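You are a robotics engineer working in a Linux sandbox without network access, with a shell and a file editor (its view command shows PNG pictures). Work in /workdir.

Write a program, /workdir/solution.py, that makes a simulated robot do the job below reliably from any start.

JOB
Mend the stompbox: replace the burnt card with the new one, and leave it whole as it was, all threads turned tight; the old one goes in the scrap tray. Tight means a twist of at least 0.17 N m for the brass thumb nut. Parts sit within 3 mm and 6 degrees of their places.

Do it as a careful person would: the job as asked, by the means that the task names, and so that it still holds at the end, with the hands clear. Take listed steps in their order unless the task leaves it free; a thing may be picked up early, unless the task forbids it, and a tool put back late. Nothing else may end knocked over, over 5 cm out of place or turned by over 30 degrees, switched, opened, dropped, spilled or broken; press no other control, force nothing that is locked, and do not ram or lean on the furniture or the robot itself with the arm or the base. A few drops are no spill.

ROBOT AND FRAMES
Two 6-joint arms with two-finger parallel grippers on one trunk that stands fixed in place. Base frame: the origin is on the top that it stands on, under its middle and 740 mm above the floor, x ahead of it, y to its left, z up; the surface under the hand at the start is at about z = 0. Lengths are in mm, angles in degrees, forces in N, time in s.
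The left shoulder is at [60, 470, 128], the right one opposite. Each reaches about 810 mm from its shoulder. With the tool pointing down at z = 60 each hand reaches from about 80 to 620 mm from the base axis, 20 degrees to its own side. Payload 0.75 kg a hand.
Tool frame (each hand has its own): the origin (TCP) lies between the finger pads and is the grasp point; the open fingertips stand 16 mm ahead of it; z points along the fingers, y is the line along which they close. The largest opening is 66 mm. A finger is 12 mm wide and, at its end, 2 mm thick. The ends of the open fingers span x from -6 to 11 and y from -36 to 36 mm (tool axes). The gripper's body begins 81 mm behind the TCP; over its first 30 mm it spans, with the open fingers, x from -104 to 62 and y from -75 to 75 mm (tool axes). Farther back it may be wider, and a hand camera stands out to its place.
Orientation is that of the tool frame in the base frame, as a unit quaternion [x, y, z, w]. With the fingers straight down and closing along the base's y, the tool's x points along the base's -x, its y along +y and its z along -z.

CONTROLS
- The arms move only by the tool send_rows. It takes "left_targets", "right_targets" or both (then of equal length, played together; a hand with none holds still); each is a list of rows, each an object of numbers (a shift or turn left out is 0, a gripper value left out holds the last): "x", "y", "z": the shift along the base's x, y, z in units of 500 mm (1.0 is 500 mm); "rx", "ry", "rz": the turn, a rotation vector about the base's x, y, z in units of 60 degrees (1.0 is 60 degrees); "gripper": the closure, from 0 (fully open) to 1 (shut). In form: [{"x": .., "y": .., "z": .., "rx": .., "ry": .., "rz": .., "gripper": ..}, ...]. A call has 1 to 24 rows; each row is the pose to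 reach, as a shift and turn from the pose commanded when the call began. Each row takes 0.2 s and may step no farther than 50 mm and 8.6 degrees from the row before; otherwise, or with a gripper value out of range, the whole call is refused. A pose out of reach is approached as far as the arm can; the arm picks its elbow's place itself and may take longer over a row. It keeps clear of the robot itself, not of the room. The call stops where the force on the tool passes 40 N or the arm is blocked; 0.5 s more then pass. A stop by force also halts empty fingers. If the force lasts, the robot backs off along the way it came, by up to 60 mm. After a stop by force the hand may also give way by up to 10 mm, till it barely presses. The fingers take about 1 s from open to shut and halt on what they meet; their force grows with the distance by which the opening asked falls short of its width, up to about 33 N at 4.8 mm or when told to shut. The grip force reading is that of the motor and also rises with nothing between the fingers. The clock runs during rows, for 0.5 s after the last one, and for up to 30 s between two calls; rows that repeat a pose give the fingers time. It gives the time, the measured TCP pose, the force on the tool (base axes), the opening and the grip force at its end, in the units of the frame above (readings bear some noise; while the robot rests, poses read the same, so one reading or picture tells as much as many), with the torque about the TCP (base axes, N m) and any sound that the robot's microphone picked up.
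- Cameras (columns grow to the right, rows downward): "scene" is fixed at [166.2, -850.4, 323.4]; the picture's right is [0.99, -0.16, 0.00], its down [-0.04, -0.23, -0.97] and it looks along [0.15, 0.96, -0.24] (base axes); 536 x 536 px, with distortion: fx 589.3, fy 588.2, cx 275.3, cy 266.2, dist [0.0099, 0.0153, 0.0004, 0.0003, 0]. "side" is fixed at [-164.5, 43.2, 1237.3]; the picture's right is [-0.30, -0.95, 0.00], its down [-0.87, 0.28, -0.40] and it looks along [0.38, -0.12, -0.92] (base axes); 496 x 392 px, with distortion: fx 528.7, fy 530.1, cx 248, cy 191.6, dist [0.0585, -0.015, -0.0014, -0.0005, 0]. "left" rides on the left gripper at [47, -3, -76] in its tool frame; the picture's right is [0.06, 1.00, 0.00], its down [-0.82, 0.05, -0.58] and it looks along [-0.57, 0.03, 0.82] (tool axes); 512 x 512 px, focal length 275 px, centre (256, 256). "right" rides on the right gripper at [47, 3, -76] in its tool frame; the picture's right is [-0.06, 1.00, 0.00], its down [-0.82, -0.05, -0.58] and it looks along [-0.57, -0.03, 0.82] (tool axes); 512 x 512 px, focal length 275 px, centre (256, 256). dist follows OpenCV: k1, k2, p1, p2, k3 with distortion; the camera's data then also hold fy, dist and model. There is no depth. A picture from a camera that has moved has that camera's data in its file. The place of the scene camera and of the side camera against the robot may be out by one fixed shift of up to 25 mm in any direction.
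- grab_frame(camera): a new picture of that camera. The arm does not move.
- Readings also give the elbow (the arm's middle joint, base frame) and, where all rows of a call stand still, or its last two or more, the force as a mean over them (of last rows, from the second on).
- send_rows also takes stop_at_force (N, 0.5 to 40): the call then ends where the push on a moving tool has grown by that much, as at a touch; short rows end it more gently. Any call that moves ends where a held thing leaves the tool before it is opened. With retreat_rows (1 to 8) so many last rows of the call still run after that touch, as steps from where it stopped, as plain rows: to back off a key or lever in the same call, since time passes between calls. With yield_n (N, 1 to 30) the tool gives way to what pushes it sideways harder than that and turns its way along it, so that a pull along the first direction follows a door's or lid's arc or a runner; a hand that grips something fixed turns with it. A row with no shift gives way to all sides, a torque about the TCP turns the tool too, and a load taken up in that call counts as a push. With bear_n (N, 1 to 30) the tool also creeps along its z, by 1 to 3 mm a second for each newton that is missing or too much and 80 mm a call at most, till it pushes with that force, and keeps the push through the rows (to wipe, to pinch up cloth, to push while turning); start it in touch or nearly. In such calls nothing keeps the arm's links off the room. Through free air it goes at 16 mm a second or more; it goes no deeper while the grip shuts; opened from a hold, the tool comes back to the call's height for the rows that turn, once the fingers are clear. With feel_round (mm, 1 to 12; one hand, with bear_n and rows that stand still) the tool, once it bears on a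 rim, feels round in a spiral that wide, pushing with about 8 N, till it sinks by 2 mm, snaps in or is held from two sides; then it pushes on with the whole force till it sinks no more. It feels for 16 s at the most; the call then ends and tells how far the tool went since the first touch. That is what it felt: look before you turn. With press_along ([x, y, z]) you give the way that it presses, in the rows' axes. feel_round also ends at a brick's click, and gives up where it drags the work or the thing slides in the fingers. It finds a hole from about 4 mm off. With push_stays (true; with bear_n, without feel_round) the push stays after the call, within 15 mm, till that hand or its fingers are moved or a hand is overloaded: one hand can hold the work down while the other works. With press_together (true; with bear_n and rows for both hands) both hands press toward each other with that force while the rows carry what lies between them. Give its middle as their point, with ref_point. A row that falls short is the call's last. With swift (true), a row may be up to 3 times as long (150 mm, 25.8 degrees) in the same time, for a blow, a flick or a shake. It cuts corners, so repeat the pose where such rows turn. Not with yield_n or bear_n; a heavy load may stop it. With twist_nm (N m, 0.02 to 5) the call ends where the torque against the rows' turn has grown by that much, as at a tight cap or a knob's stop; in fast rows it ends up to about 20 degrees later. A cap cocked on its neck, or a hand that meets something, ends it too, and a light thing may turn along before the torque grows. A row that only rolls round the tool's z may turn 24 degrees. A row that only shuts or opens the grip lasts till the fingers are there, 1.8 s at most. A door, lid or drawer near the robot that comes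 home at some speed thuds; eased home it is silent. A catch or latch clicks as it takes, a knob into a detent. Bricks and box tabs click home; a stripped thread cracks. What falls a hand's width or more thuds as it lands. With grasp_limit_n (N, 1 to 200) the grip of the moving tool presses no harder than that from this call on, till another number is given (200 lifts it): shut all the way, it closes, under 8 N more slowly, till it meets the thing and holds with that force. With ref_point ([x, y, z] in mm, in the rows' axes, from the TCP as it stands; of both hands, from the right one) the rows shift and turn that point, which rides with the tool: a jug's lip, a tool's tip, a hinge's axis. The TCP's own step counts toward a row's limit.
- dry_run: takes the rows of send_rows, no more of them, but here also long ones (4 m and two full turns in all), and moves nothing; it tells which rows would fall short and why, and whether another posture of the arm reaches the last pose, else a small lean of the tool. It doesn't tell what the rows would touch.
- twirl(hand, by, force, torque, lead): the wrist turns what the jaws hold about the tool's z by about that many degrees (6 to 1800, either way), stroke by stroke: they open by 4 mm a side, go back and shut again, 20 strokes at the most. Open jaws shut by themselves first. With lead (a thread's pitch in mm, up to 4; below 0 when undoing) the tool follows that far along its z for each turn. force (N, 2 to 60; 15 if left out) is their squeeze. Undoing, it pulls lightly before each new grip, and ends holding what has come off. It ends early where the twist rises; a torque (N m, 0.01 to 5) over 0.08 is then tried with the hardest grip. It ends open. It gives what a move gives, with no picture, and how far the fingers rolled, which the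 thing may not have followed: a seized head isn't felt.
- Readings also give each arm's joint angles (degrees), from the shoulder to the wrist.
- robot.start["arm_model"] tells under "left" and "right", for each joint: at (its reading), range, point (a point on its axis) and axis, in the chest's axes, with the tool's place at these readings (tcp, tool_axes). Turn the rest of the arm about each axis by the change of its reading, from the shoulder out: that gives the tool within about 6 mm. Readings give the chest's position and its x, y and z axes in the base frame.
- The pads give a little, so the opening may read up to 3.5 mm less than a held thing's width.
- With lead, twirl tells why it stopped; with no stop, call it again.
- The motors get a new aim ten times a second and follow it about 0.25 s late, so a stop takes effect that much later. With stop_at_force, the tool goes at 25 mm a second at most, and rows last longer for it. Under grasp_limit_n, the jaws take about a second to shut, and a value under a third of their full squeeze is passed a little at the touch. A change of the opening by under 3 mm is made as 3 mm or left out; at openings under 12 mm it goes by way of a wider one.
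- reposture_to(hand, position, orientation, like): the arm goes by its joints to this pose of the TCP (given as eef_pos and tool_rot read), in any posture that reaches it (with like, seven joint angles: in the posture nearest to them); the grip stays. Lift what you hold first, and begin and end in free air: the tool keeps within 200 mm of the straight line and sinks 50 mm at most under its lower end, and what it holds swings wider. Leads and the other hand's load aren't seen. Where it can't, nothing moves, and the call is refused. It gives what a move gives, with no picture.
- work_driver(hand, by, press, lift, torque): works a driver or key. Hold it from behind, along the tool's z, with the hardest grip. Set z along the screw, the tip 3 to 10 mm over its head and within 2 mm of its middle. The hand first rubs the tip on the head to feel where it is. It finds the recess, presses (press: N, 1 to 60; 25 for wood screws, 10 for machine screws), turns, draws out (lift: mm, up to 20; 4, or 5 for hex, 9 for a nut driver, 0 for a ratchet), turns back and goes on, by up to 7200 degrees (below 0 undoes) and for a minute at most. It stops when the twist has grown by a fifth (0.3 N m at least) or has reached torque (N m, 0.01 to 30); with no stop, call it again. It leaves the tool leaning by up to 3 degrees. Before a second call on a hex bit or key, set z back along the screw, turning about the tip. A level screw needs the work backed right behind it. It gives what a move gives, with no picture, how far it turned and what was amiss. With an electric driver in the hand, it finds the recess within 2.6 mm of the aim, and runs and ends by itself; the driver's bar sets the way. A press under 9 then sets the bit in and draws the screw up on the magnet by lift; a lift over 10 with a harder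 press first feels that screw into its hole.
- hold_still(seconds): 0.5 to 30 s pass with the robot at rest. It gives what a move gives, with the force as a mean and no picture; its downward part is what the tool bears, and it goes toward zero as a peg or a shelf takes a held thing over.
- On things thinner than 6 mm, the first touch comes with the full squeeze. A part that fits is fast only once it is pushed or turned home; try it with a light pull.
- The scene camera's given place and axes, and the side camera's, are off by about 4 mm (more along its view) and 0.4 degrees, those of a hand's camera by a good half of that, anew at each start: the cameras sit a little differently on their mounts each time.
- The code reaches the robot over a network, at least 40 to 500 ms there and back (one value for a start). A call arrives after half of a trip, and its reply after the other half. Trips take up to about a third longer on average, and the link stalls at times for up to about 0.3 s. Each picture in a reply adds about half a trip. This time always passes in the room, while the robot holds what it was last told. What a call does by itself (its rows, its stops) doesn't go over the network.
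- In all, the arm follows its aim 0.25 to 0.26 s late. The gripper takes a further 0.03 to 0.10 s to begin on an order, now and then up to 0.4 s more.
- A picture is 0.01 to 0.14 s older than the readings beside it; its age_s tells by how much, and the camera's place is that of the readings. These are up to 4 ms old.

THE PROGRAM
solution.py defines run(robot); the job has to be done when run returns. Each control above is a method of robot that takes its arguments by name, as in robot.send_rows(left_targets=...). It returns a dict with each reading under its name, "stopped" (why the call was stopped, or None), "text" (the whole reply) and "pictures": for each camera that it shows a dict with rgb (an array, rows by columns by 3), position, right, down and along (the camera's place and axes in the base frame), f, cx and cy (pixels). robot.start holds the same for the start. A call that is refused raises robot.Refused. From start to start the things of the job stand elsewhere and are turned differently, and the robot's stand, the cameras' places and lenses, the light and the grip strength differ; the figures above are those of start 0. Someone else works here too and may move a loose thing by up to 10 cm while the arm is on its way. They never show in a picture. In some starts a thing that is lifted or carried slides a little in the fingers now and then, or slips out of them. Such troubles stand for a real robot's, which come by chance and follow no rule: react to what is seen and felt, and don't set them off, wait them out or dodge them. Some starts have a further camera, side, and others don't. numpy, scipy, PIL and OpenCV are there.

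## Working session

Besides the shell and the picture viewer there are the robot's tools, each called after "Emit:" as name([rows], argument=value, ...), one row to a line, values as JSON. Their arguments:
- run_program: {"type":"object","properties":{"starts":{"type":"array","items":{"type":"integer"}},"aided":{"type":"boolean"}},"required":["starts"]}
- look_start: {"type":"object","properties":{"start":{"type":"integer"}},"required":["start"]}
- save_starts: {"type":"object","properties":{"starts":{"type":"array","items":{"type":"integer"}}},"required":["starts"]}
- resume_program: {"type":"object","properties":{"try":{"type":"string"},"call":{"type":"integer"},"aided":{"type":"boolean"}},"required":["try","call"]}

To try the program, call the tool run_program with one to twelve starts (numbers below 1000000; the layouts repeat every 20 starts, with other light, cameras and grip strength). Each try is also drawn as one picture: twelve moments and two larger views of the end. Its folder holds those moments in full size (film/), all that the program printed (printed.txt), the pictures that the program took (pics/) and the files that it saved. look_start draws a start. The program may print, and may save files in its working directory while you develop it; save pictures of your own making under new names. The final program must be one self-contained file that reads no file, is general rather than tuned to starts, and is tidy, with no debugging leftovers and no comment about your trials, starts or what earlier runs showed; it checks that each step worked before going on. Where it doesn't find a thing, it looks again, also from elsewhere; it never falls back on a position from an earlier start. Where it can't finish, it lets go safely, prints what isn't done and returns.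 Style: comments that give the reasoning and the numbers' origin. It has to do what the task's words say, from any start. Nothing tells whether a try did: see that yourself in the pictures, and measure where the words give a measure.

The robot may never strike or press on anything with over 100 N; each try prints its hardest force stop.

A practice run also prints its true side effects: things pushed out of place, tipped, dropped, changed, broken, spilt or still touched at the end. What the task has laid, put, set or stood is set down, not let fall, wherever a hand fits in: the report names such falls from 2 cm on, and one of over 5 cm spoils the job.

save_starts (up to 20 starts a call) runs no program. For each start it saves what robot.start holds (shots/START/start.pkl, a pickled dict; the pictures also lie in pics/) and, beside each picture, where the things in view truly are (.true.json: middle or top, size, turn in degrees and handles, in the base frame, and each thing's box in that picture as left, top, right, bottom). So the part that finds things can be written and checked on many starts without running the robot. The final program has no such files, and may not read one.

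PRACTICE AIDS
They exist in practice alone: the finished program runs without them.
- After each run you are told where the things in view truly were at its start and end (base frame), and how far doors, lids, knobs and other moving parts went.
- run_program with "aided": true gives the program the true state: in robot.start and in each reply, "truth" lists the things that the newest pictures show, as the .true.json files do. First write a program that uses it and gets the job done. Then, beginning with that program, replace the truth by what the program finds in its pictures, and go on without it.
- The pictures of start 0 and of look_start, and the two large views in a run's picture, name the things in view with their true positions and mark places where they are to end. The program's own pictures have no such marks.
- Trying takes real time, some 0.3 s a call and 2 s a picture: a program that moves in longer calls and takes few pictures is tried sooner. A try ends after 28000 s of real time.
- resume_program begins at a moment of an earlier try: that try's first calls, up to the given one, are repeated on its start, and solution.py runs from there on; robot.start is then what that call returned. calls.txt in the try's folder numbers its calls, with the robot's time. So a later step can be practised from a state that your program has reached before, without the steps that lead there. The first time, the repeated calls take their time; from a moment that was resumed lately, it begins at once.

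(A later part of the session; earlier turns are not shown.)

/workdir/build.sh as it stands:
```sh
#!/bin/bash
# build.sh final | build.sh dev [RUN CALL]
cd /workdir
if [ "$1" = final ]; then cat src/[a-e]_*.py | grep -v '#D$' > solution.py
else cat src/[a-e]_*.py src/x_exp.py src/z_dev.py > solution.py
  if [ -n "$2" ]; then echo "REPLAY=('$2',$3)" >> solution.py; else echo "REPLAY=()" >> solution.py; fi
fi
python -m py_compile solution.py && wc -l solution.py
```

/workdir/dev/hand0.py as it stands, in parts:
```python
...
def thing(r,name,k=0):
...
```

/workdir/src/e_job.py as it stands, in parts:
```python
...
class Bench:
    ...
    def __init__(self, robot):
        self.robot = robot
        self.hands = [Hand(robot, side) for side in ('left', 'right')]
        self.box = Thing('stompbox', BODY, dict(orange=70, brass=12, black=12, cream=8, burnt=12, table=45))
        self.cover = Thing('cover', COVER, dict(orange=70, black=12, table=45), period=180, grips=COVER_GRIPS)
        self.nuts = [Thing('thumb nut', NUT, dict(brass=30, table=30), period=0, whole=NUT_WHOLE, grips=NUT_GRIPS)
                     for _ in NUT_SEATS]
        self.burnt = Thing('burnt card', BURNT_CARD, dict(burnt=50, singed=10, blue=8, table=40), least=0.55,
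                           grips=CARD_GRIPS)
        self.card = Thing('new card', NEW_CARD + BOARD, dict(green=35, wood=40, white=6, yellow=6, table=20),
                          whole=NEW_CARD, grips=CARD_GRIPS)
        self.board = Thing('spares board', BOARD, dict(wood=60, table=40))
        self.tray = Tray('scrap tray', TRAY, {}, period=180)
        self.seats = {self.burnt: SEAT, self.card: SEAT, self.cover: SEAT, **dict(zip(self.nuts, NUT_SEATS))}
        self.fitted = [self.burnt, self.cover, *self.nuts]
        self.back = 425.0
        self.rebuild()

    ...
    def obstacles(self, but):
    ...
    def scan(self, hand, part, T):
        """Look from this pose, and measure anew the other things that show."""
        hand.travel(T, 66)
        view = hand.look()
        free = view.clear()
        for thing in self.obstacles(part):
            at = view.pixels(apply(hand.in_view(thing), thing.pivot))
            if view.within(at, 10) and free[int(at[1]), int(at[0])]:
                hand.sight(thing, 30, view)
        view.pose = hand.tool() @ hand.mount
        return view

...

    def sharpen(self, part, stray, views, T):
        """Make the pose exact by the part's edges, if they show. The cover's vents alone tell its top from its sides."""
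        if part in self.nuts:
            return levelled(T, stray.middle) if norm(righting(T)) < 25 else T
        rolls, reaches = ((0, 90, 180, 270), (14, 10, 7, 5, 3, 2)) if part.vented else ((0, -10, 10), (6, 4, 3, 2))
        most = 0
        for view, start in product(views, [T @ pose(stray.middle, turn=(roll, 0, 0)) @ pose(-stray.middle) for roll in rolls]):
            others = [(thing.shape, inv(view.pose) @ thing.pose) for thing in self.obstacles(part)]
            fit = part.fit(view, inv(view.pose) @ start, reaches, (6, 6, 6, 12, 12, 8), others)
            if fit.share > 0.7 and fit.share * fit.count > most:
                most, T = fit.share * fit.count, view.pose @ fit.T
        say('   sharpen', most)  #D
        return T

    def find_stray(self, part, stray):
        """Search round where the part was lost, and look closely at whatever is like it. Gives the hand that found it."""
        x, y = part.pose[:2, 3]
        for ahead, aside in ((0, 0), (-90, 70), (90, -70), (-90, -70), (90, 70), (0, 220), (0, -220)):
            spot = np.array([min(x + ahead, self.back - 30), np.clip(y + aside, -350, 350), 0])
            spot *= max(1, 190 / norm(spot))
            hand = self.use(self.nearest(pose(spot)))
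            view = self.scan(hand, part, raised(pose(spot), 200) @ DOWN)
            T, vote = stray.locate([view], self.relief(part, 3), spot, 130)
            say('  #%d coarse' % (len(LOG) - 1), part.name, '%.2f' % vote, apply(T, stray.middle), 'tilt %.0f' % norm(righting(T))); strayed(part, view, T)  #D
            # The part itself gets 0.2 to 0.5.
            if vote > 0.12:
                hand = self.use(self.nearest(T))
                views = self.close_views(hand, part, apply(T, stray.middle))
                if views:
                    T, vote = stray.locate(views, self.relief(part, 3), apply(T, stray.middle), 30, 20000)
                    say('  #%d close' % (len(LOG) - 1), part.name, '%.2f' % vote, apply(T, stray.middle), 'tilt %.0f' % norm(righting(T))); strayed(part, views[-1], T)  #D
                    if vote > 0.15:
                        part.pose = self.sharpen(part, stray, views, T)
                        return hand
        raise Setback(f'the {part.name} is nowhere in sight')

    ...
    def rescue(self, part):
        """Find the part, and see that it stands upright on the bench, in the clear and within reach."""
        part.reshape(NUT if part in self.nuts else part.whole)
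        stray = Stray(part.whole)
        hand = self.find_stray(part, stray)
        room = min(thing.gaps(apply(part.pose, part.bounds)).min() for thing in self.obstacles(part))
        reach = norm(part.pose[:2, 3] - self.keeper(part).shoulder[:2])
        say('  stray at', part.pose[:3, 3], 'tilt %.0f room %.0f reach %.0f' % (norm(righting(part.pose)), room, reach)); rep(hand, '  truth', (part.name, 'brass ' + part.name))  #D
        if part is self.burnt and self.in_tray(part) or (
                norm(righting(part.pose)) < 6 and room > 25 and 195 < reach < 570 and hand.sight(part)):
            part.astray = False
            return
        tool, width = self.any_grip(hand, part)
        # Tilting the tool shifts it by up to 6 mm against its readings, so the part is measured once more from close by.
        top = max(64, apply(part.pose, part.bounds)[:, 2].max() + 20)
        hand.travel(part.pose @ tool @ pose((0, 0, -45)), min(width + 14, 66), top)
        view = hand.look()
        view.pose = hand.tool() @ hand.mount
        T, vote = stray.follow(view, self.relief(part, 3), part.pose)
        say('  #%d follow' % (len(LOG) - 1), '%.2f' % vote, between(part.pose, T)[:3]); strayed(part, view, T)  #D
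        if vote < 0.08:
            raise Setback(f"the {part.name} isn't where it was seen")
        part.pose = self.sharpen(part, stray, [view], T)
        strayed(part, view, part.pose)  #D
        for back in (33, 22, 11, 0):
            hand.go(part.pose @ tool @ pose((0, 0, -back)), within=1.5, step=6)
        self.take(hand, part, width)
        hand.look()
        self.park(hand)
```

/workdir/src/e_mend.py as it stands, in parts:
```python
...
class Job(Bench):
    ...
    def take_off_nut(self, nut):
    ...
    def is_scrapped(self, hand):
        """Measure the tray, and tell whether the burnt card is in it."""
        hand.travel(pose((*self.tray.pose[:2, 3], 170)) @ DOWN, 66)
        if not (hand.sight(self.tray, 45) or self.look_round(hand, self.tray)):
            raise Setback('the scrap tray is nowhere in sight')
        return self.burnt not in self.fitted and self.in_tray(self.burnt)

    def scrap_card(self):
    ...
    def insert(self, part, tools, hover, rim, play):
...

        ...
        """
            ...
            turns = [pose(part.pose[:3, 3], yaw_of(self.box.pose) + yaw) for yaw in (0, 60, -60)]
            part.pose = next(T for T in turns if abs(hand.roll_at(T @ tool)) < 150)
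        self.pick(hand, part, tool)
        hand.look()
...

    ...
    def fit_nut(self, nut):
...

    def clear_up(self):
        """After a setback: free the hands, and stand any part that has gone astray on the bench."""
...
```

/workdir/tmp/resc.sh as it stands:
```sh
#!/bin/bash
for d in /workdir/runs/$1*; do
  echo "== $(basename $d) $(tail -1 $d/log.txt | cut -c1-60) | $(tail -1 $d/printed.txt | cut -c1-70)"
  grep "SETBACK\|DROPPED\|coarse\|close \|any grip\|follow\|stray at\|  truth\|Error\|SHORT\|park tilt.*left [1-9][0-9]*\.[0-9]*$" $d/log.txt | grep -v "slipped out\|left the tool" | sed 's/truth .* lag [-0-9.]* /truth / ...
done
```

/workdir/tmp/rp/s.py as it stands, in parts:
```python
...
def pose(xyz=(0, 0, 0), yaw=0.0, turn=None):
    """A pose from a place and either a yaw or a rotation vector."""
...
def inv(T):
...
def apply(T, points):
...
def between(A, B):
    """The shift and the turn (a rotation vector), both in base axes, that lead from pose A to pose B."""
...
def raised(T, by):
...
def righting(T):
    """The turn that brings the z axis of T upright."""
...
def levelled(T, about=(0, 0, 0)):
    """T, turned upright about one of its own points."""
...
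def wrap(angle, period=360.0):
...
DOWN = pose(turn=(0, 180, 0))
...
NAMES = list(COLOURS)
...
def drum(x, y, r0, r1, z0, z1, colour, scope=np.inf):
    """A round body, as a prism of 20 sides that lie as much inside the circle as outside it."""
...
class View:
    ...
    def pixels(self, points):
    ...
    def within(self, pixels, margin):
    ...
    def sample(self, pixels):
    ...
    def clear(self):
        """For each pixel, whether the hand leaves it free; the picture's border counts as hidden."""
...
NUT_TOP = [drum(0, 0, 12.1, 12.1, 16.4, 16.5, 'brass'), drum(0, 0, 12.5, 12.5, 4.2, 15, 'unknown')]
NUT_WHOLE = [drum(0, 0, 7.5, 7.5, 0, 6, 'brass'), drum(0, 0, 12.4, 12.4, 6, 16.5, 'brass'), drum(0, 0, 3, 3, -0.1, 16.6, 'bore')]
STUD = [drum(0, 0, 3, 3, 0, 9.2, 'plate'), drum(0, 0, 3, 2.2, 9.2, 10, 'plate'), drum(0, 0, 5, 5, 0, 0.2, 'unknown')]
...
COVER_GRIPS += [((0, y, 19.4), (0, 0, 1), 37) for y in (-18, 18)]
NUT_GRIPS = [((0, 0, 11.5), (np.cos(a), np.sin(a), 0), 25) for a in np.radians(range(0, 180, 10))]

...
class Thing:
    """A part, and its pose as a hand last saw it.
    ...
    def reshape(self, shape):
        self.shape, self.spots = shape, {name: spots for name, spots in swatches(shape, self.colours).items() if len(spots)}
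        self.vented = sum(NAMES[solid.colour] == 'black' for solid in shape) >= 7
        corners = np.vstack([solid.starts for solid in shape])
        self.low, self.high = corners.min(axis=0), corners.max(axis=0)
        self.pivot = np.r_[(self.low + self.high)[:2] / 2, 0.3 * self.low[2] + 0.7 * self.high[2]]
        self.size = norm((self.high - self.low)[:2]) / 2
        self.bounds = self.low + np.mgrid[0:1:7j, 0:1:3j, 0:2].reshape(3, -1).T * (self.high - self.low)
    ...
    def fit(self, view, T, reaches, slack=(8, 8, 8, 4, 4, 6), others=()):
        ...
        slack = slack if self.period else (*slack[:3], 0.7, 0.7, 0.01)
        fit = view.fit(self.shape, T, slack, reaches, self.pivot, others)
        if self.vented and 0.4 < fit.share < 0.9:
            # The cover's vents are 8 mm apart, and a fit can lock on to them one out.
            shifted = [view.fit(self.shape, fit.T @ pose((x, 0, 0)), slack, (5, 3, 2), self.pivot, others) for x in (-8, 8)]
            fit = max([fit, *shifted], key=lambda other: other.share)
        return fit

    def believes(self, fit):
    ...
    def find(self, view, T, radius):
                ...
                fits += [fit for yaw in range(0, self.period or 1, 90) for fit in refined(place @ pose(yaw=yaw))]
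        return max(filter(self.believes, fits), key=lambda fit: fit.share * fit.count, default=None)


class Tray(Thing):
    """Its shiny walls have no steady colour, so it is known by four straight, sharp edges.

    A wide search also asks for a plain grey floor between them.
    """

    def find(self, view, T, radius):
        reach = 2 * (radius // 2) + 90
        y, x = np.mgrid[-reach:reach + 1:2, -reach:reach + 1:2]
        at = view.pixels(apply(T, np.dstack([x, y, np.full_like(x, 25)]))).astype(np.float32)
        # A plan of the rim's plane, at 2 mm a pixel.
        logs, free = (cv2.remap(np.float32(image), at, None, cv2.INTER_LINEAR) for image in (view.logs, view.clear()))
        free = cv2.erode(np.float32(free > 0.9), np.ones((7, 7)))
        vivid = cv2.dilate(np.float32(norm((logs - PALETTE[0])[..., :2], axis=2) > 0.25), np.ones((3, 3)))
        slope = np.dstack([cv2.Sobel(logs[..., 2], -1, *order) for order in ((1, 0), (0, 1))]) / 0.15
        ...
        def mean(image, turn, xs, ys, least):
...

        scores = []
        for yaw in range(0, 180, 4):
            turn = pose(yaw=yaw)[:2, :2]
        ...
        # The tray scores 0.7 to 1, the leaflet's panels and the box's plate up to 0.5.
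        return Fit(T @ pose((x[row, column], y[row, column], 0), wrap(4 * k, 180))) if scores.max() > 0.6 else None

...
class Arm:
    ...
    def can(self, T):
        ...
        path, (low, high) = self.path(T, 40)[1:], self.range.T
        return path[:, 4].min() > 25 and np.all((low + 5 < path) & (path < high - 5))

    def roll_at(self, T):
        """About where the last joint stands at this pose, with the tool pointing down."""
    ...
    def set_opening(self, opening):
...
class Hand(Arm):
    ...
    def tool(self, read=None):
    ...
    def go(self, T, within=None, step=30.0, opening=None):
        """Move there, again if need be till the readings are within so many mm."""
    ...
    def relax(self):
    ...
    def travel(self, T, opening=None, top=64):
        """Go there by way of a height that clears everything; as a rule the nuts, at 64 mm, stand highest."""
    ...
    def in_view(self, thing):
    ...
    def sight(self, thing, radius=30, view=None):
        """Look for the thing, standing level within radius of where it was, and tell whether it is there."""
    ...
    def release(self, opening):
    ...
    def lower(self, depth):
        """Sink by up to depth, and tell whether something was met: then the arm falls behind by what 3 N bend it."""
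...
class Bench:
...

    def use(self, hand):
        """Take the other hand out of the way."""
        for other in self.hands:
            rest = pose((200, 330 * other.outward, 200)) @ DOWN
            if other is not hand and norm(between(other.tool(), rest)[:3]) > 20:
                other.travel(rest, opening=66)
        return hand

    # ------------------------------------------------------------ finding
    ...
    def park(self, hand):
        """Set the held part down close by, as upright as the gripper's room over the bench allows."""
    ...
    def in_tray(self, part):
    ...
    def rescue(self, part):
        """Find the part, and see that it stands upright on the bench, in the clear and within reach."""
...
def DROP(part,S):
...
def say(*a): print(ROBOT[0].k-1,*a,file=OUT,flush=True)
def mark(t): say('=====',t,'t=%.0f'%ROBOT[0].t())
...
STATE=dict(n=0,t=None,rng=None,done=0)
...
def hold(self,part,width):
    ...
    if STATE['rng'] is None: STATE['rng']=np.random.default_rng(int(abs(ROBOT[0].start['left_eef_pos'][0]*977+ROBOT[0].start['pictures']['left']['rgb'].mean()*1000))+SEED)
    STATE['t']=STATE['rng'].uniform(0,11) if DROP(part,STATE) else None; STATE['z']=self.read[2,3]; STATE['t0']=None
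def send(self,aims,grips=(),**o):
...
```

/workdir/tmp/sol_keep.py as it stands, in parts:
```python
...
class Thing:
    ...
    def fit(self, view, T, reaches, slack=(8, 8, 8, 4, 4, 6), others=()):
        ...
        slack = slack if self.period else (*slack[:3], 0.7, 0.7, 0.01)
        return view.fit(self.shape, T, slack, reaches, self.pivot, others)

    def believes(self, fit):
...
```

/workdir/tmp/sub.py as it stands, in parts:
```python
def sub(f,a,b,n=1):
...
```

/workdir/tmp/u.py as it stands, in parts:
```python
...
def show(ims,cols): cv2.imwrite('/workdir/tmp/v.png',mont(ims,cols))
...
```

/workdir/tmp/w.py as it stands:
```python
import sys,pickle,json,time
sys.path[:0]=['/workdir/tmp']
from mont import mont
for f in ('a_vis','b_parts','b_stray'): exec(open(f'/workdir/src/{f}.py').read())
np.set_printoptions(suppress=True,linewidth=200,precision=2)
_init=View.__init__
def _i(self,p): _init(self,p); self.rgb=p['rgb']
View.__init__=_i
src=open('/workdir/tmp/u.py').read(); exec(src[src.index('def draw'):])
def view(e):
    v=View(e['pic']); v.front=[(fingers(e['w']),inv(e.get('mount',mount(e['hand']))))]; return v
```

```bash
cd /workdir && cat > tmp/e1.py <<'E'
from sub import sub
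sub('b_parts',"""NUT_WHOLE = [drum(0, 0, 7.5, 7.5, 0, 6, 'brass'), drum(0, 0, 12.4, 12.4, 6, 16.5, 'brass'), drum(0, 0, 3, 3, -0.1, 16.6, 'bore')]""",
"""NUT_WHOLE = [drum(0, 0, 8.4, 8.4, 0, 5, 'brass'), drum(0, 0, 12.4, 12.4, 5, 16.5, 'brass'), drum(0, 0, 3, 3, -0.1, 16.6, 'bore')]""")
sub('b_parts',"""NUT_GRIPS = [((0, 0, 11.5), (np.cos(a), np.sin(a), 0), 25) for a in np.radians(range(0, 180, 10))]""",
"""NUT_GRIPS = [((0, 0, z), (np.cos(a), np.sin(a), 0), 25) for z in (11.5, 7.5) for a in np.radians(range(0, 180, 10))]""")
sub('b_parts',"""class Tray(Thing):""",'''class Nut(Thing):
    def overturned(self, view, T):
        """Upside down, a nut has the same outline, but its hub carries the dark hole 4.2 mm higher."""
        hole = np.mgrid[-2:2.1:0.5, -2:2.1:0.5, 0:1].reshape(3, -1).T
        low, high = (view.sample(view.pixels(apply(T, hole + (0, 0, z)))[None]).mean() for z in (15, 20.5))
        return high < low

    def find(self, view, T, radius):
        fit = super().find(view, T, radius)
        return None if fit is None or self.overturned(view, fit.T) else fit

    def resolve(self, views, T, others):
        """Tell which way up a nut is that doesn't lie on its side. Its knurled rim stays where it was seen."""
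        if 25 < norm(righting(T)) < 155:
            return T
        rim, below = pose(apply(T, (0, 0, 10.3))), pose((0, 0, -10.3))
        fits = [(view, Thing.find(self, view, inv(view.pose) @ rim @ below, 15)) for view in views]
        overturned = [self.overturned(view, fit.T) for view, fit in fits if fit] or [T[2, 2] < 0]
        say('   overturned', overturned)  #D
        return rim @ pose(turn=(180 * (np.mean(overturned) > 0.5), 0, 0)) @ below


class Cover(Thing):
    def fit(self, view, T, reaches, slack=(8, 8, 8, 4, 4, 6), others=()):
        """The vents are 8 mm apart, and a fit can lock on to them one out."""
        fit = super().fit(view, T, reaches, slack, others)
        if 0.4 < fit.share < 0.9:
            shifted = [view.fit(self.shape, fit.T @ pose((x, 0, 0)), slack, (5, 3, 2), self.pivot, others) for x in (-8, 8)]
            fit = max([fit, *shifted], key=lambda other: other.share)
        return fit

    def resolve(self, views, T, others):
        """Only the vents tell its top from its other faces. It looks the same from both ends, so the nearer yaw is kept."""
        rolled = [T @ pose(self.middle, turn=(roll, 0, 0)) @ pose(-self.middle) for roll in (0, 90, 180, 270)]
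        upright = max(rolled, key=lambda T: T[2, 2])
        for start, view in product((levelled(upright, self.middle), upright), views):
            fit = self.find(view, inv(view.pose) @ start, 30)
            if fit and fit.share > 0.8:
                T = view.pose @ fit.T
                break
        else:
            T = self.sharpen(views, rolled, others, (14, 10, 7, 5, 3, 2))
        return T @ pose(yaw=180 * (T[:3, 0] @ self.pose[:3, 0] < 0))


class Tray(Thing):''')
sub('b_parts',"""        self.vented = sum(NAMES[solid.colour] == 'black' for solid in shape) >= 7
""","")
sub('b_parts',"""        self.pivot = np.r_[(self.low + self.high)[:2] / 2, 0.3 * self.low[2] + 0.7 * self.high[2]]
""","""        self.middle = (self.low + self.high) / 2
        self.pivot = np.r_[self.middle[:2], 0.3 * self.low[2] + 0.7 * self.high[2]]
""")
sub('b_parts',"""        fit = view.fit(self.shape, T, slack, reaches, self.pivot, others)
        if self.vented and 0.4 < fit.share < 0.9:
            # The cover's vents are 8 mm apart, and a fit can lock on to them one out.
            shifted = [view.fit(self.shape, fit.T @ pose((x, 0, 0)), slack, (5, 3, 2), self.pivot, others) for x in (-8, 8)]
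            fit = max([fit, *shifted], key=lambda other: other.share)
        return fit
""","""        return view.fit(self.shape, T, slack, reaches, self.pivot, others)
""")
sub('b_parts',"""        return max(filter(self.believes, fits), key=lambda fit: fit.share * fit.count, default=None)
""",'''        return max(filter(self.believes, fits), key=lambda fit: fit.share * fit.count, default=None)

    def sharpen(self, views, starts, others, reaches=(6, 4, 3, 2)):
        """The pose whose edges fit best in any of the pictures, from any of these starts; failing that, the first start."""
        most, T = 0, starts[0]
        for view, start in product(views, starts):
            scene = [(thing.shape, inv(view.pose) @ thing.pose) for thing in others]
            fit = self.fit(view, inv(view.pose) @ start, reaches, (6, 6, 6, 12, 12, 8), scene)
            if fit.share > 0.7 and fit.share * fit.count > most:
                most, T = fit.share * fit.count, view.pose @ fit.T
        say('   sharpen', most)  #D
        return T

    def resolve(self, views, T, others):
        """Make a pose exact that was found by colours alone."""
        return self.sharpen(views, [T @ pose(self.middle, turn=(roll, 0, 0)) @ pose(-self.middle) for roll in (0, -10, 10)], others)
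''')
sub('b_parts',"""        scores = []
        for yaw in range(0, 180, 4):""","""        scores, yaws = [], range(-88, 92, 4) if radius > 50 else range(-16, 17, 4)
        for yaw in yaws:""")
sub('b_parts',"wrap(4 * k, 180)","yaws[k]")
s=open('src/e_job.py').read()
a=s.index('    def sharpen('); b=s.index('    def find_stray(')
open('src/e_job.py','w').write(s[:a]+s[b:])
sub('e_job',"part.pose = self.sharpen(part, stray, views, T)","part.pose = part.resolve(views, T, self.obstacles(part))")
sub('e_job',"part.pose = self.sharpen(part, stray, [view], T)","part.pose = part.sharpen([view], [T], self.obstacles(part)) if part.period else T")
sub('e_job',"self.cover = Thing(","self.cover = Cover(")
sub('e_job',"self.nuts = [Thing(","self.nuts = [Nut(")
sub('e_job','''            at = view.pixels(apply(hand.in_view(thing), thing.pivot))
            if view.within(at, 10) and free[int(at[1]), int(at[0])]:
                hand.sight(thing, 30, view)
''','''            seen = apply(hand.in_view(thing), thing.bounds)
            x, y = np.clip(view.pixels(seen), 0, view.size - 1).astype(int).T
            if free[y, x].mean() > 0.7 and norm(seen.mean(axis=0)) < 330:
                hand.sight(thing, 30, view)
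''')
sub('e_job',"measure anew the other things that show.","measure anew the other things that show well.")
sub('c_arm',"path[:, 4].min() > 25","path[:, 4].min() > 30")
sub('z_dev',"STATE['t']=STATE['rng'].uniform(0,11) if DROP(part,STATE) else None;","STATE['t']=DROP(part,STATE);")
E
PYTHONPATH=tmp python tmp/e1.py && grep -n "vented" src/*.py; cat tmp/sub.py
```

```text
def sub(f,a,b,n=1):
    f='/workdir/src/'+f+'.py'
    s=open(f).read(); assert s.count(a)>=1,(f,a); assert n!=1 or s.count(a)==1,('many',f,a); open(f,'w').write(s.replace(a,b))
```

```bash
cd /workdir && cat > tmp/e2.py <<'E'
from sub import sub
sub('e_mend',"""        return self.burnt not in self.fitted and self.in_tray(self.burnt)
""","""        if self.burnt in self.fitted:
            return False
        hand.sight(self.burnt, 45, hand.view)
        return self.in_tray(self.burnt)
""")
sub('e_mend',"""            part.pose = next(T for T in turns if abs(hand.roll_at(T @ tool)) < 150)
""","""            part.pose = min(turns, key=lambda T: max(abs(hand.roll_at(T @ tool)), 150))
""")
s=open('src/e_mend.py').read()
a=s.index('    def clear_up(')
s=s[:a]+'''    def free(self, hand):
        if hand.part is not None:
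            hand.go(raised(hand.tool(), 15), step=5)
            self.park(hand)
        elif hand.tool()[2, 3] < 100:
            hand.set_opening(min(hand.width + 14, 66))

    def attempt(self, step):
        """After a setback, free the hands, stand any stray part on the bench, and begin the step again.

        Eight rounds leave room for a part that lies upside down, which takes three to right.
        """
        for setbacks in range(8):
            try:
                if setbacks:
                    for hand in self.hands:
                        self.free(hand)
                    for part in self.seats:
                        if part.astray:
                            self.rescue(part)
                step()
                return True
            except (Setback, self.robot.Refused) as why:
                print(f'Setback: {why}.')
                say('SETBACK', why)  #D
        return False

    def withdraw(self):
        """Leave the hands empty and clear. A part that finds no free place is lowered on to whatever is under it."""
        for hand in self.hands:
            with suppress(Setback, self.robot.Refused):
                self.free(hand)
            with suppress(Setback, self.robot.Refused):
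                if hand.part is not None:
                    hand.lower(hand.tool()[2, 3])
                    hand.relax()
                    hand.release(min(hand.width + 16, 66))
            with suppress(Setback, self.robot.Refused):
                self.rest(hand)

    def run(self):
        first, second = self.nuts
        steps = [('find the box, the new card and the tray', self.find_things),
                 ('take off the first nut', lambda: self.take_off_nut(first)),
                 ('take off the second nut', lambda: self.take_off_nut(second)),
                 ('take off the cover', self.take_off_cover),
                 ('put the burnt card in the tray', self.scrap_card),
                 ('plug in the new card', self.fit_card),
                 ('put the cover back', self.fit_cover),
                 ('tighten the first nut', lambda: self.fit_nut(first)),
                 ('tighten the second nut', lambda: self.fit_nut(second)),
                 ('see that the burnt card is still in the tray', self.scrap_card)]
        try:
            while steps and self.attempt(steps[0][1]):
                mark(steps[0][0])  #D
                steps.pop(0)
        finally:
            self.withdraw()
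            print('Not done: ' + '; '.join(name for name, _ in steps) + '.' if steps else 'The stompbox is mended.')
        experiment(self)  #D


def run(robot):
    Job(robot).run()
'''
open('src/e_mend.py','w').write(s)
sub('e_job','''    def use(self, hand):
        """Take the other hand out of the way."""
        for other in self.hands:
            rest = pose((200, 330 * other.outward, 200)) @ DOWN
            if other is not hand and norm(between(other.tool(), rest)[:3]) > 20:
                other.travel(rest, opening=66)
        return hand
''','''    def rest(self, hand):
        T = pose((200, 330 * hand.outward, 200)) @ DOWN
        if norm(between(hand.tool(), T)[:3]) > 20:
            hand.travel(T, opening=66)

    def use(self, hand):
        """Take the other hand out of the way."""
        for other in self.hands:
            if other is not hand:
                self.rest(other)
        return hand
''')
E
PYTHONPATH=tmp python tmp/e2.py
cat > src/x_exp.py <<'E'

def experiment(job): pass
SEED=0
def DROP(part,S):
    # early drops: the first hold of each part, within the first seconds of the lift
    S.setdefault('cnt',{}); k=S['cnt'][part]=S['cnt'].get(part,0)+1
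    return S['rng'].uniform(0,2.5) if k==1 and S['rng'].random()<0.8 else None
E
./build.sh dev
```

```text
1794 solution.py
```

Emit:
run_program(starts=[21,24,27], aided=true)

```text
start 21: the program ran to its end; ended at 596 s after 246 calls; force stops 0; side effects: none; picture: runs/038_start21/film.png
truly, at the start (base frame, mm): stompbox middle [396.0, 21.0, 29.0], turned -98.0 degrees; stompbox cover middle [428.0, 16.0, 28.0], turned -98.0 degrees; new card middle [353.0, 229.0, 22.0], turned -91.0 degrees; brass thumb nut middle [436.0, 72.0, 55.0], turned -98.0 degrees; brass thumb nut middle [421.0, -39.0, 55.0], turned -98.0 degrees; scrap tray top [348.0, -203.0, 4.0], turned -80.0 degrees; spares board middle [341.0, 229.0, 8.0], turned -91.0 degrees; scrap tray middle [348.0, -203.0, 13.0], turned -80.0 degrees; stompbox leaflet middle [616.0, 0.0, 133.0], turned -80.0 degrees; red synth plug middle [320.0, 456.0, 7.0], turned -90.0 degrees; red synth plug middle [320.0, 480.0, 7.0], turned -90.0 degrees; red synth lead middle [436.0, 468.0, 2.0]; blue synth plug middle [320.0, -481.0, 7.0], turned -90.0 degrees; blue synth lead middle [436.0, -468.0, 2.0]; yellow synth plug middle [320.0, 502.0, 7.0], turned -90.0 degrees
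truly, at the end (base frame, mm): stompbox middle [394.0, 20.0, 29.0], turned -98.0 degrees; stompbox cover middle [437.0, 16.0, 36.0], turned -98.0 degrees; new card middle [353.0, 229.0, 22.0], turned -91.0 degrees; brass thumb nut middle [460.0, 146.0, 9.0], turned 138.0 degrees; brass thumb nut middle [292.0, -92.0, 9.0], turned 124.0 degrees; scrap tray top [348.0, -203.0, 4.0], turned -80.0 degrees; spares board middle [341.0, 229.0, 8.0], turned -91.0 degrees; red synth plug middle [320.0, 456.0, 7.0], turned -90.0 degrees; blue synth plug middle [320.0, -455.0, 7.0], turned -90.0 degrees; blue synth plug middle [320.0, -481.0, 7.0], turned -90.0 degrees; scrap tray middle [348.0, -203.0, 13.0], turned -80.0 degrees; green synth plug middle [320.0, -501.0, 7.0], turned -90.0 degrees; red synth lead middle [436.0, 468.0, 2.0]; blue synth lead middle [436.0, -468.0, 2.0]; yellow synth lead middle [436.0, 515.0, 2.0]; green synth lead middle [436.0, -514.0, 2.0]
Setback: the thumb nut slipped out of the fingers.
Setback: the thumb nut slipped out of the fingers.
Setback: the cover slipped out of the fingers.
Setback: the fingers can't get at the cover.
Setback: the fingers can't get at the cover.
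Setback: the fingers can't get at the cover.
Setback: the fingers can't get at the cover.
Setback: the fingers can't get at the cover.
Setback: the fingers can't get at the cover.
Setback: the fingers can't get at the cover.
Not done: take off the cover; put the burnt card in the tray; plug in the new card; put the cover back; tighten the first nut; tighten the second nut; see that the burnt card is still in the tray.

start 24: the program ran to its end; ended at 1217 s after 528 calls; force stops 0; side effects: none; picture: runs/038_start24/film.png
truly, at the start (base frame, mm): stompbox middle [163.0, 19.0, 29.0], turned -55.0 degrees; stompbox cover middle [190.0, 37.0, 28.0], turned -55.0 degrees; new card middle [300.0, 208.0, 22.0], turned -97.0 degrees; brass thumb nut middle [158.0, 83.0, 55.0], turned -55.0 degrees; brass thumb nut middle [222.0, -9.0, 55.0], turned -55.0 degrees; scrap tray top [313.0, -190.0, 4.0], turned -86.0 degrees; spares board middle [288.0, 209.0, 8.0], turned -97.0 degrees; scrap tray middle [313.0, -190.0, 13.0], turned -86.0 degrees; red synth lead middle [386.0, 468.0, 2.0]; red synth plug middle [270.0, 455.0, 7.0], turned -90.0 degrees; red synth plug middle [270.0, 480.0, 7.0], turned -90.0 degrees; yellow synth lead middle [386.0, 514.0, 2.0]; yellow synth plug middle [270.0, 502.0, 7.0], turned -90.0 degrees; stompbox leaflet middle [562.0, -13.0, 133.0], turned -78.0 degrees; yellow synth plug middle [270.0, 526.0, 7.0], turned -90.0 degrees; purple synth lead middle [386.0, 560.0, 2.0]
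truly, at the end (base frame, mm): stompbox middle [162.0, 21.0, 29.0], turned -54.0 degrees; stompbox cover middle [61.0, 238.0, 19.0], turned -114.0 degrees; new card middle [304.0, 206.0, 23.0], turned -97.0 degrees; brass thumb nut middle [132.0, 179.0, 9.0], turned 177.0 degrees; brass thumb nut middle [322.0, 3.0, 9.0], turned 165.0 degrees; burnt card middle [313.0, -186.0, 17.0], turned -84.0 degrees; scrap tray top [313.0, -190.0, 4.0], turned -86.0 degrees; red synth plug middle [270.0, 455.0, 7.0], turned -90.0 degrees; spares board middle [288.0, 209.0, 8.0], turned -97.0 degrees; blue synth plug middle [270.0, -456.0, 7.0], turned -90.0 degrees; red synth plug middle [270.0, 480.0, 7.0], turned -90.0 degrees; blue synth plug middle [270.0, -481.0, 7.0], turned -90.0 degrees; scrap tray middle [313.0, -190.0, 13.0], turned -86.0 degrees; yellow synth plug middle [270.0, 502.0, 7.0], turned -90.0 degrees; green synth plug middle [270.0, -502.0, 7.0], turned -90.0 degrees; yellow synth plug middle [270.0, 526.0, 7.0], turned -90.0 degrees
Setback: the thumb nut slipped out of the fingers.
Setback: the thumb nut slipped out of the fingers.
Setback: the thumb nut doesn't stand where it was set down.
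Setback: the cover slipped out of the fingers.
Setback: the new card slipped out of the fingers.
Setback: the new card is nowhere in sight.
Setback: the new card is nowhere in sight.
Setback: the new card is nowhere in sight.
Setback: the left hand met something on its way.
Setback: the left hand met something on its way.
Setback: the fingers can't get at the new card.
Setback: the fingers can't get at the new card.
Not done: plug in the new card; put the cover back; tighten the first nut; tighten the second nut; see that the burnt card is still in the tray.

start 27: the program ran to its end; ended at 997 s after 413 calls; force stops 0; side effects: none; picture: runs/038_start27/film.png
truly, at the start (base frame, mm): stompbox middle [179.0, 66.0, 29.0], turned -59.0 degrees; stompbox cover middle [207.0, 83.0, 28.0], turned -59.0 degrees; new card middle [263.0, 258.0, 22.0], turned -85.0 degrees; brass thumb nut middle [178.0, 131.0, 55.0], turned -59.0 degrees; brass thumb nut middle [236.0, 35.0, 55.0], turned -59.0 degrees; scrap tray top [242.0, -181.0, 4.0], turned -57.0 degrees; stompbox leaflet middle [521.0, 31.0, 133.0], turned -94.0 degrees; scrap tray middle [242.0, -181.0, 13.0], turned -57.0 degrees; spares board middle [251.0, 257.0, 8.0], turned -85.0 degrees; red synth lead middle [336.0, 518.0, 2.0]; yellow synth lead middle [336.0, 564.0, 2.0]; red synth plug middle [220.0, 506.0, 7.0], turned -90.0 degrees; red synth plug middle [220.0, 530.0, 7.0], turned -90.0 degrees; yellow synth plug middle [220.0, 552.0, 7.0], turned -90.0 degrees; purple synth lead middle [336.0, 610.0, 2.0]; yellow synth plug middle [220.0, 577.0, 7.0], turned -90.0 degrees
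truly, at the end (base frame, mm): stompbox middle [175.0, 58.0, 29.0], turned -60.0 degrees; stompbox cover middle [65.0, 241.0, 19.0], turned -89.0 degrees; new card middle [263.0, 258.0, 22.0], turned -85.0 degrees; brass thumb nut middle [144.0, 199.0, 9.0], turned -178.0 degrees; brass thumb nut middle [332.0, -18.0, 9.0], turned -82.0 degrees; burnt card middle [205.0, 71.0, 25.0], turned -60.0 degrees; scrap tray top [241.0, -183.0, 4.0], turned -58.0 degrees; blue synth plug middle [220.0, -406.0, 7.0], turned -90.0 degrees; spares board middle [251.0, 257.0, 8.0], turned -85.0 degrees; blue synth plug middle [220.0, -431.0, 7.0], turned -90.0 degrees; green synth plug middle [220.0, -452.0, 7.0], turned -90.0 degrees; scrap tray middle [241.0, -183.0, 13.0], turned -58.0 degrees; green synth plug middle [220.0, -477.0, 7.0], turned -90.0 degrees; red synth plug middle [220.0, 506.0, 7.0], turned -90.0 degrees; white synth plug middle [220.0, -498.0, 7.0], turned -90.0 degrees; blue synth lead middle [336.0, -418.0, 2.0]
Setback: the stompbox has been moved.
Setback: the thumb nut slipped out of the fingers.
Setback: the thumb nut doesn't stand where it was set down.
Setback: the cover slipped out of the fingers.
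Setback: the burnt card slipped out of the fingers.
Setback: the burnt card isn't between the fingers.
Setback: the burnt card isn't between the fingers.
Setback: the fingers can't get at the burnt card.
Setback: the burnt card isn't between the fingers.
Setback: the burnt card isn't where it was seen.
Setback: the burnt card isn't between the fingers.
Setback: the burnt card isn't where it was seen.
Not done: put the burnt card in the tray; plug in the new card; put the cover back; tighten the first nut; tighten the second nut; see that the burnt card is still in the tray.
```

```bash
cd /workdir && tmp/resc.sh 038 | cut -c1-140 | awk '!(/coarse/ && c++>16)' | head -120
```

```text
== 038_start21 246 ===== end cpu 90 t=596 | Not done: take off the cover; put the burnt card in the tray; plug in 
38 DROPPED nut from [435.59 75.05 66.23]
45 #7 coarse nut 0.53 [435.85 75.9 66.16] tilt 19
52 #10 close nut 0.46 [436.55 75.64 59.37] tilt 14
52 stray at [436.12 75.38 51.06] tilt 0 room -32 reach 545
52 truth brass thu 435,73,61/139/0 brass thu 421,-38,55/-97/0
52 any grip cost 0 clear 9 25 tilt 5.681541443412347e-22 5.681541443412347e-22
54 #11 follow 0.50 [ 0.01 0.16 -0.32]
114 DROPPED nut from [418.29 -30.89 65.34]
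122 #19 coarse nut 0.50 [417.6 -31.89 66.5 ] tilt 13
129 #22 close nut 0.47 [417.82 -31.88 63.64] tilt 44
129 stray at [412.11 -32.28 57.71] tilt 44 room -30 reach 562
129 truth brass thu 460,146,9/138/0 brass thu 420,-38,61/127/0
129 any grip cost 20 clear 10 25 tilt 5.961287349352493 39.999999937771065
131 #23 follow 0.43 [-1.79 -0.17 2.75]
142 park tilt 40.14911181775822 30 left 10.149111823851824
179 DROPPED cover from [429.18 19.19 72.81]
184 #30 coarse cover 0.46 [426.55 11.04 69.56] tilt 124
191 #33 close cover 0.51 [438.24 18.51 35.99] tilt 160
191 stray at [431.66 19.63 18.12] tilt 22 room -49 reach 584
191 truth 
191 SETBACK the fingers can't get at the cover
193 #34 coarse cover 0.47 [431.43 32.19 60.05] tilt 93
200 #37 close cover 0.52 [437.59 17.57 38.66] tilt 148
200 stray at [431.41 17.44 17.37] tilt 21 room -48 reach 586
200 truth 
200 SETBACK the fingers can't get at the cover
202 #38 coarse cover 0.43 [428.22 34.89 72.49] tilt 131
209 #41 close cover 0.50 [437.68 16.43 40.17] tilt 146
209 stray at [429.7 18.18 19.9 ] tilt 30 room -49 reach 584
209 truth 
209 SETBACK the fingers can't get at the cover
211 #42 coarse cover 0.45 [428.51 33.92 65.44] tilt 89
218 #45 close cover 0.52 [438.96 17.45 38.02] tilt 155
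218 stray at [432.75 17.51 17.84] tilt 23 room -47 reach 586
218 truth 
218 SETBACK the fingers can't get at the cover
220 #46 coarse cover 0.51 [427.91 7.41 72.64] tilt 116
227 #49 close cover 0.50 [437.31 19.45 41.32] tilt 122
227 stray at [431.88 19.28 20. ] tilt 30 room -47 reach 584
227 truth 
227 SETBACK the fingers can't get at the cover
229 #50 coarse cover 0.47 [431.24 26.69 56.71] tilt 103
236 #53 close cover 0.52 [437.23 16.62 36.48] tilt 158
236 stray at [430.38 18.1 17.36] tilt 22 room -48 reach 584
236 truth 
236 SETBACK the fingers can't get at the cover
238 #54 coarse cover 0.49 [431.91 29.67 59.32] tilt 93
245 #56 close cover 0.53 [438.72 17.26 38.98] tilt 148
245 stray at [431.86 17.9 17.78] tilt 20 room -48 reach 585
245 truth 
245 SETBACK the fingers can't get at the cover
== 038_start24 523 ===== end cpu 190 t=1217 | Not done: plug in the new card; put the cover back; tighten the first 
40 DROPPED nut from [158.11 81.93 67.47]
47 #8 coarse nut 0.52 [158.39 82.92 61.68] tilt 18
53 #11 close nut 0.45 [157.25 85.45 64.05] tilt 47
53 stray at [152.15 82.17 58.45] tilt 47 room -32 reach 399
53 truth brass thu 158,83,61/177/0 brass thu 222,-9,55/-55/0
53 any grip cost 21 clear 6 25 tilt 47.31067313549363 6.800241634439478e-21
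57 #12 follow 0.34 [-0.11 -2.33 3.43]
118 DROPPED nut from [222.25 -6. 76.62]
124 #20 coarse nut 0.48 [228.07 13.47 63.49] tilt 88
131 #23 close nut 0.44 [230.12 14.87 60.7 ] tilt 104
131 stray at [232.54 7.26 62.73] tilt 104 room -28 reach 507
131 truth brass thu 132,179,9/177/0 brass thu 227,12,59/165/90
131 any grip cost 94 clear 5 25 tilt 38.56719769856373 69.99999992550754
135 #24 follow 0.45 [-0.54 -3.14 1.76]
143 park tilt 69.41074384607282 40 left 29.410743889556827
166 SETBACK the nut doesn't stand where it was set down
171 #28 coarse nut 0.51 [310.22 13.97 20.44] tilt 48
178 #31 close nut 0.49 [307.97 13.97 22.37] tilt 53
178 stray at [309.07 7.46 17.44] tilt 53 room 35 reach 539
178 truth brass thu 132,179,9/177/0 brass thu 311,13,12/171/51
178 any grip cost 22 clear 11 25 tilt 23.463560223453328 29.99999993999997
181 #32 follow 0.49 [ 1.51 5.86 -2.1 ]
189 park tilt 30.446270555964354 0 left 30.446270562058356
213 DROPPED cover from [188.46 40.58 71.36]
218 #39 coarse cover 0.28 [183.1 25.53 81.92] tilt 43
224 #42 close cover 0.39 [191.55 40.82 44.62] tilt 124
224 stray at [187.96 40.08 10.7 ] tilt 0 room -57 reach 449
224 truth 
224 any grip cost 1 clear 4 52 tilt 0.33621228474153336 5.681541443412347e-22
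227 #43 follow 0.38 [ 11.31 -6.69 -11.08]
323 DROPPED new card from [299.06 207.77 39.43]
330 #60 coarse new card 0.07 [216.31 113.04 37.26] tilt 35
332 #61 coarse new card 0.19 [126.36 401.42 45.01] tilt 104
339 #64 close new card 0.14 [130.19 433.83 34.18] tilt 78
341 #65 coarse new card 0.07 [300. 98.93 31.7 ] tilt 19
343 #66 coarse new card 0.07 [115.85 216.16 46.35] tilt 18
356 #72 close new card 0.09 [ 340.48 -145.98 36.3 ] tilt 110
356 SETBACK the new card is nowhere in sight
365 SHORT None {'left hand out of reach, approached as far as the arm can': "row 2 (row 2: the arm would meet the robot's body; short by 2.0
369 #76 close new card 0.15 [130.24 435.05 41.39] tilt 73
380 SETBACK the new card is nowhere in sight
392 #86 close new card 0.11 [128.22 434.85 41.46] tilt 82
409 #94 close new card 0.09 [ 340.88 -148.17 34.8 ] tilt 112
409 SETBACK the new card is nowhere in sight
418 SHORT None {'left hand out of reach, approached as far as the arm can': "row 2 (row 2: the arm would meet the robot's body; short by 1.0
421 SHORT None {'left hand out of reach, approached as far as the arm can': "row 13 (row 13: the arm would meet the robot's body; short by 3
422 #97 close new card 0.17 [ 84.93 398.26 44.67] tilt 100
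422 stray at [ 95.72 404.66 46.96] tilt 100 room 49 reach 74
422 truth new card 304,206,23/-97/20
422 any grip cost 172 clear 21 50.3 tilt 33.00254653897118 99.99999989845735
425 #98 follow 0.13 [ 3.05 -22.79 0.02]
428 SHORT None {'left hand out of reach, approached as far as the arm can': "row 1 (row 1: the arm would meet the robot's body; short by 6.0
429 SETBACK the left hand met something on its way
435 SHORT None {'left hand out of reach, approached as far as the arm can': "row 1 (row 1: the arm would meet the robot's body; short by 2.0
437 SHORT None {'left hand out of reach, approached as far as the arm can': "row 1 (row 1: the arm would meet the robot's body; short by 5.0
439 SHORT None {'left hand out of reach, approached as far as the arm can': "row 1 (row 1: the arm would meet the robot's body; short by 6.0
451 #103 close new card 0.11 [-63.73 462.52 37.1 ] tilt 82
455 SHORT None {'left hand out of reach, approached as far as the arm can': "row 12 (row 12: the arm would meet the robot's body; short by 4
458 SHORT None {'left hand out of reach, approached as far as the arm can': "row 2 (row 2: the arm would meet the robot's body; short by 3.0
461 SHORT None {'left hand out of reach, approached as far as the arm can': "row 1 (row 1: the arm would meet the robot's body; short by 4.0
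473 #108 close new card 0.12 [-59.78 461.67 40.29] tilt 75
479 SHORT None {'left hand out of reach, approached as far as the arm can': "row 10 (row 10: the arm would meet the robot's body; short by 3
482 SHORT None {'left hand out of reach, approached as far as the arm can': "row 2 (row 2: the arm would meet the robot's body; short by 7.0
484 #110 close new card 0.17 [ 69.88 411.36 39.83] tilt 114
484 stray at [ 78.11 419.56 45.06] tilt 114 room 61 reach 54
484 truth new card 304,206,23/-97/20
484 any grip cost 172 clear 22 50.3 tilt 30.872759998747195 99.99999989845735
```

```bash
cd /workdir/tmp && grep -n "burnt\|SETBACK" ../runs/038_start27/log.txt | grep -v "NOT FOUND\|held" | sed 's/ f \[.*lag//' | cut -c1-130 | head -40; awk '$1>=322 && $1<=331' ../runs/038_start24/log.txt | cut -c1-170; python vs.py "[('038_start24',[60,61,65]),('038_start21',[31,32,33])]" 3 400
```

```text
16:16 SETBACK the stompbox has been moved
70:102 SETBACK the thumb nut slipped out of the fingers
98:153 SETBACK the thumb nut doesn't stand where it was set down
134:213 SETBACK the cover slipped out of the fingers
178:279 hold burnt card 16.8
185:285 DROPPED burnt card from [207.68  74.78  70.16]
187:288 SETBACK the burnt card slipped out of the fingers
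190:292   #47 coarse burnt card 0.24 [315.81 151.97  45.35] tilt 87
196:299   #50 close burnt card 0.24 [345.21 213.9   37.65] tilt 103
199:299   truth  [292.31 152.19 134.06] 0.11  burnt car 205,71,25/-60/8
203:308 hold burnt card 0.0
204:308 SETBACK the burnt card isn't between the fingers
205:312   #52 coarse burnt card 0.25 [338.63 281.21  45.17] tilt 115
210:319   #55 close burnt card 0.21 [339.47 286.48  38.28] tilt 115
213:319   truth  [313.97 281.83 134.62] 0.20  burnt car 205,71,25/-60/8
217:329 hold burnt card 0.0
218:329 SETBACK the burnt card isn't between the fingers
219:334   #57 coarse burnt card 0.30 [440.03 269.66  93.08] tilt 102
220:341   #60 close burnt card 0.26 [430.11 269.24  63.5 ] tilt 132
223:341   truth  [416.22 271.04 183.59] 0.34  burnt car 205,71,25/-60/8
224:341 SETBACK the fingers can't get at the burnt card
225:343   #61 coarse burnt card 0.26 [316.07 291.74  34.66] tilt 103
230:350   #64 close burnt card 0.20 [332.12 287.13  44.17] tilt 117
233:350   truth  [290.93 292.7  123.9 ] 0.18  burnt car 205,71,25/-60/8
237:361 hold burnt card 0.0
238:361 SETBACK the burnt card isn't between the fingers
239:366   #66 coarse burnt card 0.36 [439.82 267.16  91.24] tilt 127
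240:373   #69 close burnt card 0.24 [439.18 266.61  59.57] tilt 135
243:373   truth  [415.94 266.99 181.38] 0.52  burnt car 205,71,25/-60/8
246:377 SETBACK the burnt card isn't where it was seen
247:380   #71 coarse burnt card 0.26 [344.06 301.67  36.3 ] tilt 134
250:387   #74 close burnt card 0.19 [340.42 298.04  37.66] tilt 122
253:387   truth  [318.17 304.49 125.98] 0.04  burnt car 205,71,25/-60/8
257:397 hold burnt card 0.0
258:397 SETBACK the burnt card isn't between the fingers
259:402   #76 coarse burnt card 0.32 [439.69 263.27  85.26] tilt 126
260:409   #79 close burnt card 0.28 [432.28 267.43  65.31] tilt 132
263:409   truth  [414.32 264.23 175.49] 0.12  burnt car 205,71,25/-60/8
266:412 SETBACK the burnt card isn't where it was seen
322   #59 held new card 0.81 285 moved [-0.2  -0.13 -0.21  0.09  0.07 -0.41] at [ 3.45 -2.02 29.49] sd [0.07 0.08 0.16 0.49 0.27 0.17]
322 carry [(0, 68), (np.int64(15), 68), (np.int64(15), 116)] 20
323 DROPPED new card from [299.06 207.77  39.43]
325 settled  [301.5 203.8  69. ] f [-0.1, 0.9, -0.4] tq 0.02 w 0.0 26.1 q6 -46.3 lag 0.03  
326 SETBACK the new card slipped out of the fingers
330   #60 l saw spares board 1.00 162 at [297.18 207.51   9.51] -94.0 moved [ 1.28 -2.   -0.31 -0.12] lean [ 0.13 -0.01] spare 158
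330   #60 coarse new card 0.07 [216.31 113.04  37.26] tilt 35
```

View /workdir/tmp/v.png

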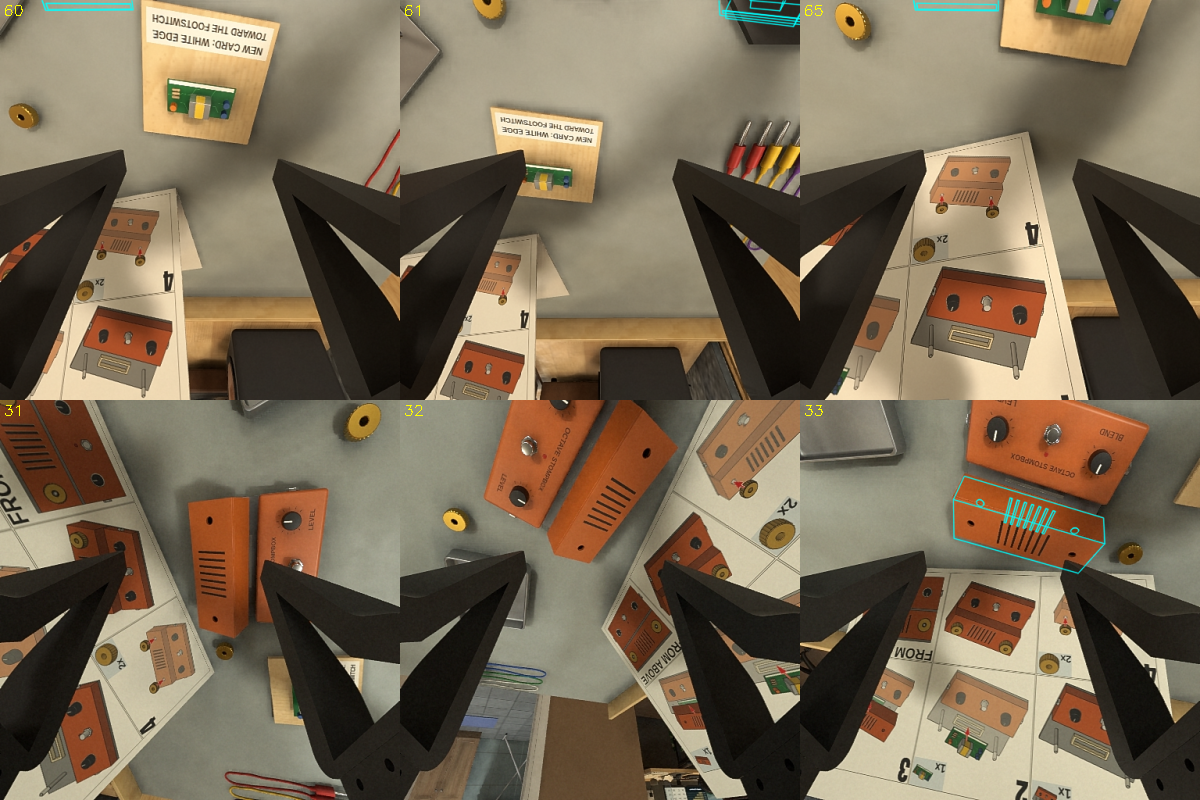

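```bash
cd /workdir/tmp && cat replay.py; cat > dbg.py <<'E'
"""rp(run, method, nth): replay a run offline with the solution of that run until the nth call of a Bench method; gives (job,args)."""
import sys,os,pickle,numpy as np
def rp(run,method,nth=1,after=0,src=None):
    os.makedirs('/tmp/rp',exist_ok=True); os.chdir('/tmp/rp')
    G={'__name__':'sol'}; exec(open(src or '/workdir/runs/%s/solution.py'%run).read(),G)
    class Refused(Exception): pass
    class Stop(BaseException): pass
    class Dummy:
        start=None
    Dummy.Refused=Refused
    R=G['Rec'](Dummy(),run,10**6); G['ROBOT'][0]=R; got=[]; cls=G['Job']; orig=getattr(cls,method); cnt=[0]
    def hook(self,*a,**k):
        if R.k>after:
            cnt[0]+=1
            if cnt[0]==nth: got.append((self,a)); raise Stop
        return orig(self,*a,**k)
    setattr(cls,method,hook); cls.withdraw=lambda self:None
    try: G['_run'](R)
    except Stop: pass
    setattr(cls,method,orig)
    return G,got[0][0],got[0][1]
E
ls ../runs/038_start21
```

```text
"""Replays a run offline with the present solution.py (dev build), in tmp/rp."""
import sys,os,glob,pickle,subprocess
run=os.path.basename(glob.glob('/workdir/runs/'+sys.argv[1]+'*')[0])
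src=''.join(open(f).read() for f in sorted(glob.glob('/workdir/src/[a-e]_*.py'))+['/workdir/src/x_exp.py','/workdir/src/z_dev.py'])
os.makedirs('/workdir/tmp/rp',exist_ok=True); os.chdir('/workdir/tmp/rp')
open('s.py','w').write(src)
g={'__name__':'s'}; exec(compile(src,'s.py','exec'),g); g['REPLAY']=(run,int(sys.argv[2]) if len(sys.argv)>2 else 10**6)
class R:
    Refused=Exception; start=None
g['run'](R())
calls.pkl
calls.txt
film
film.png
jl.pkl
log.pkl
log.txt
pics
printed.txt
solution.py
```

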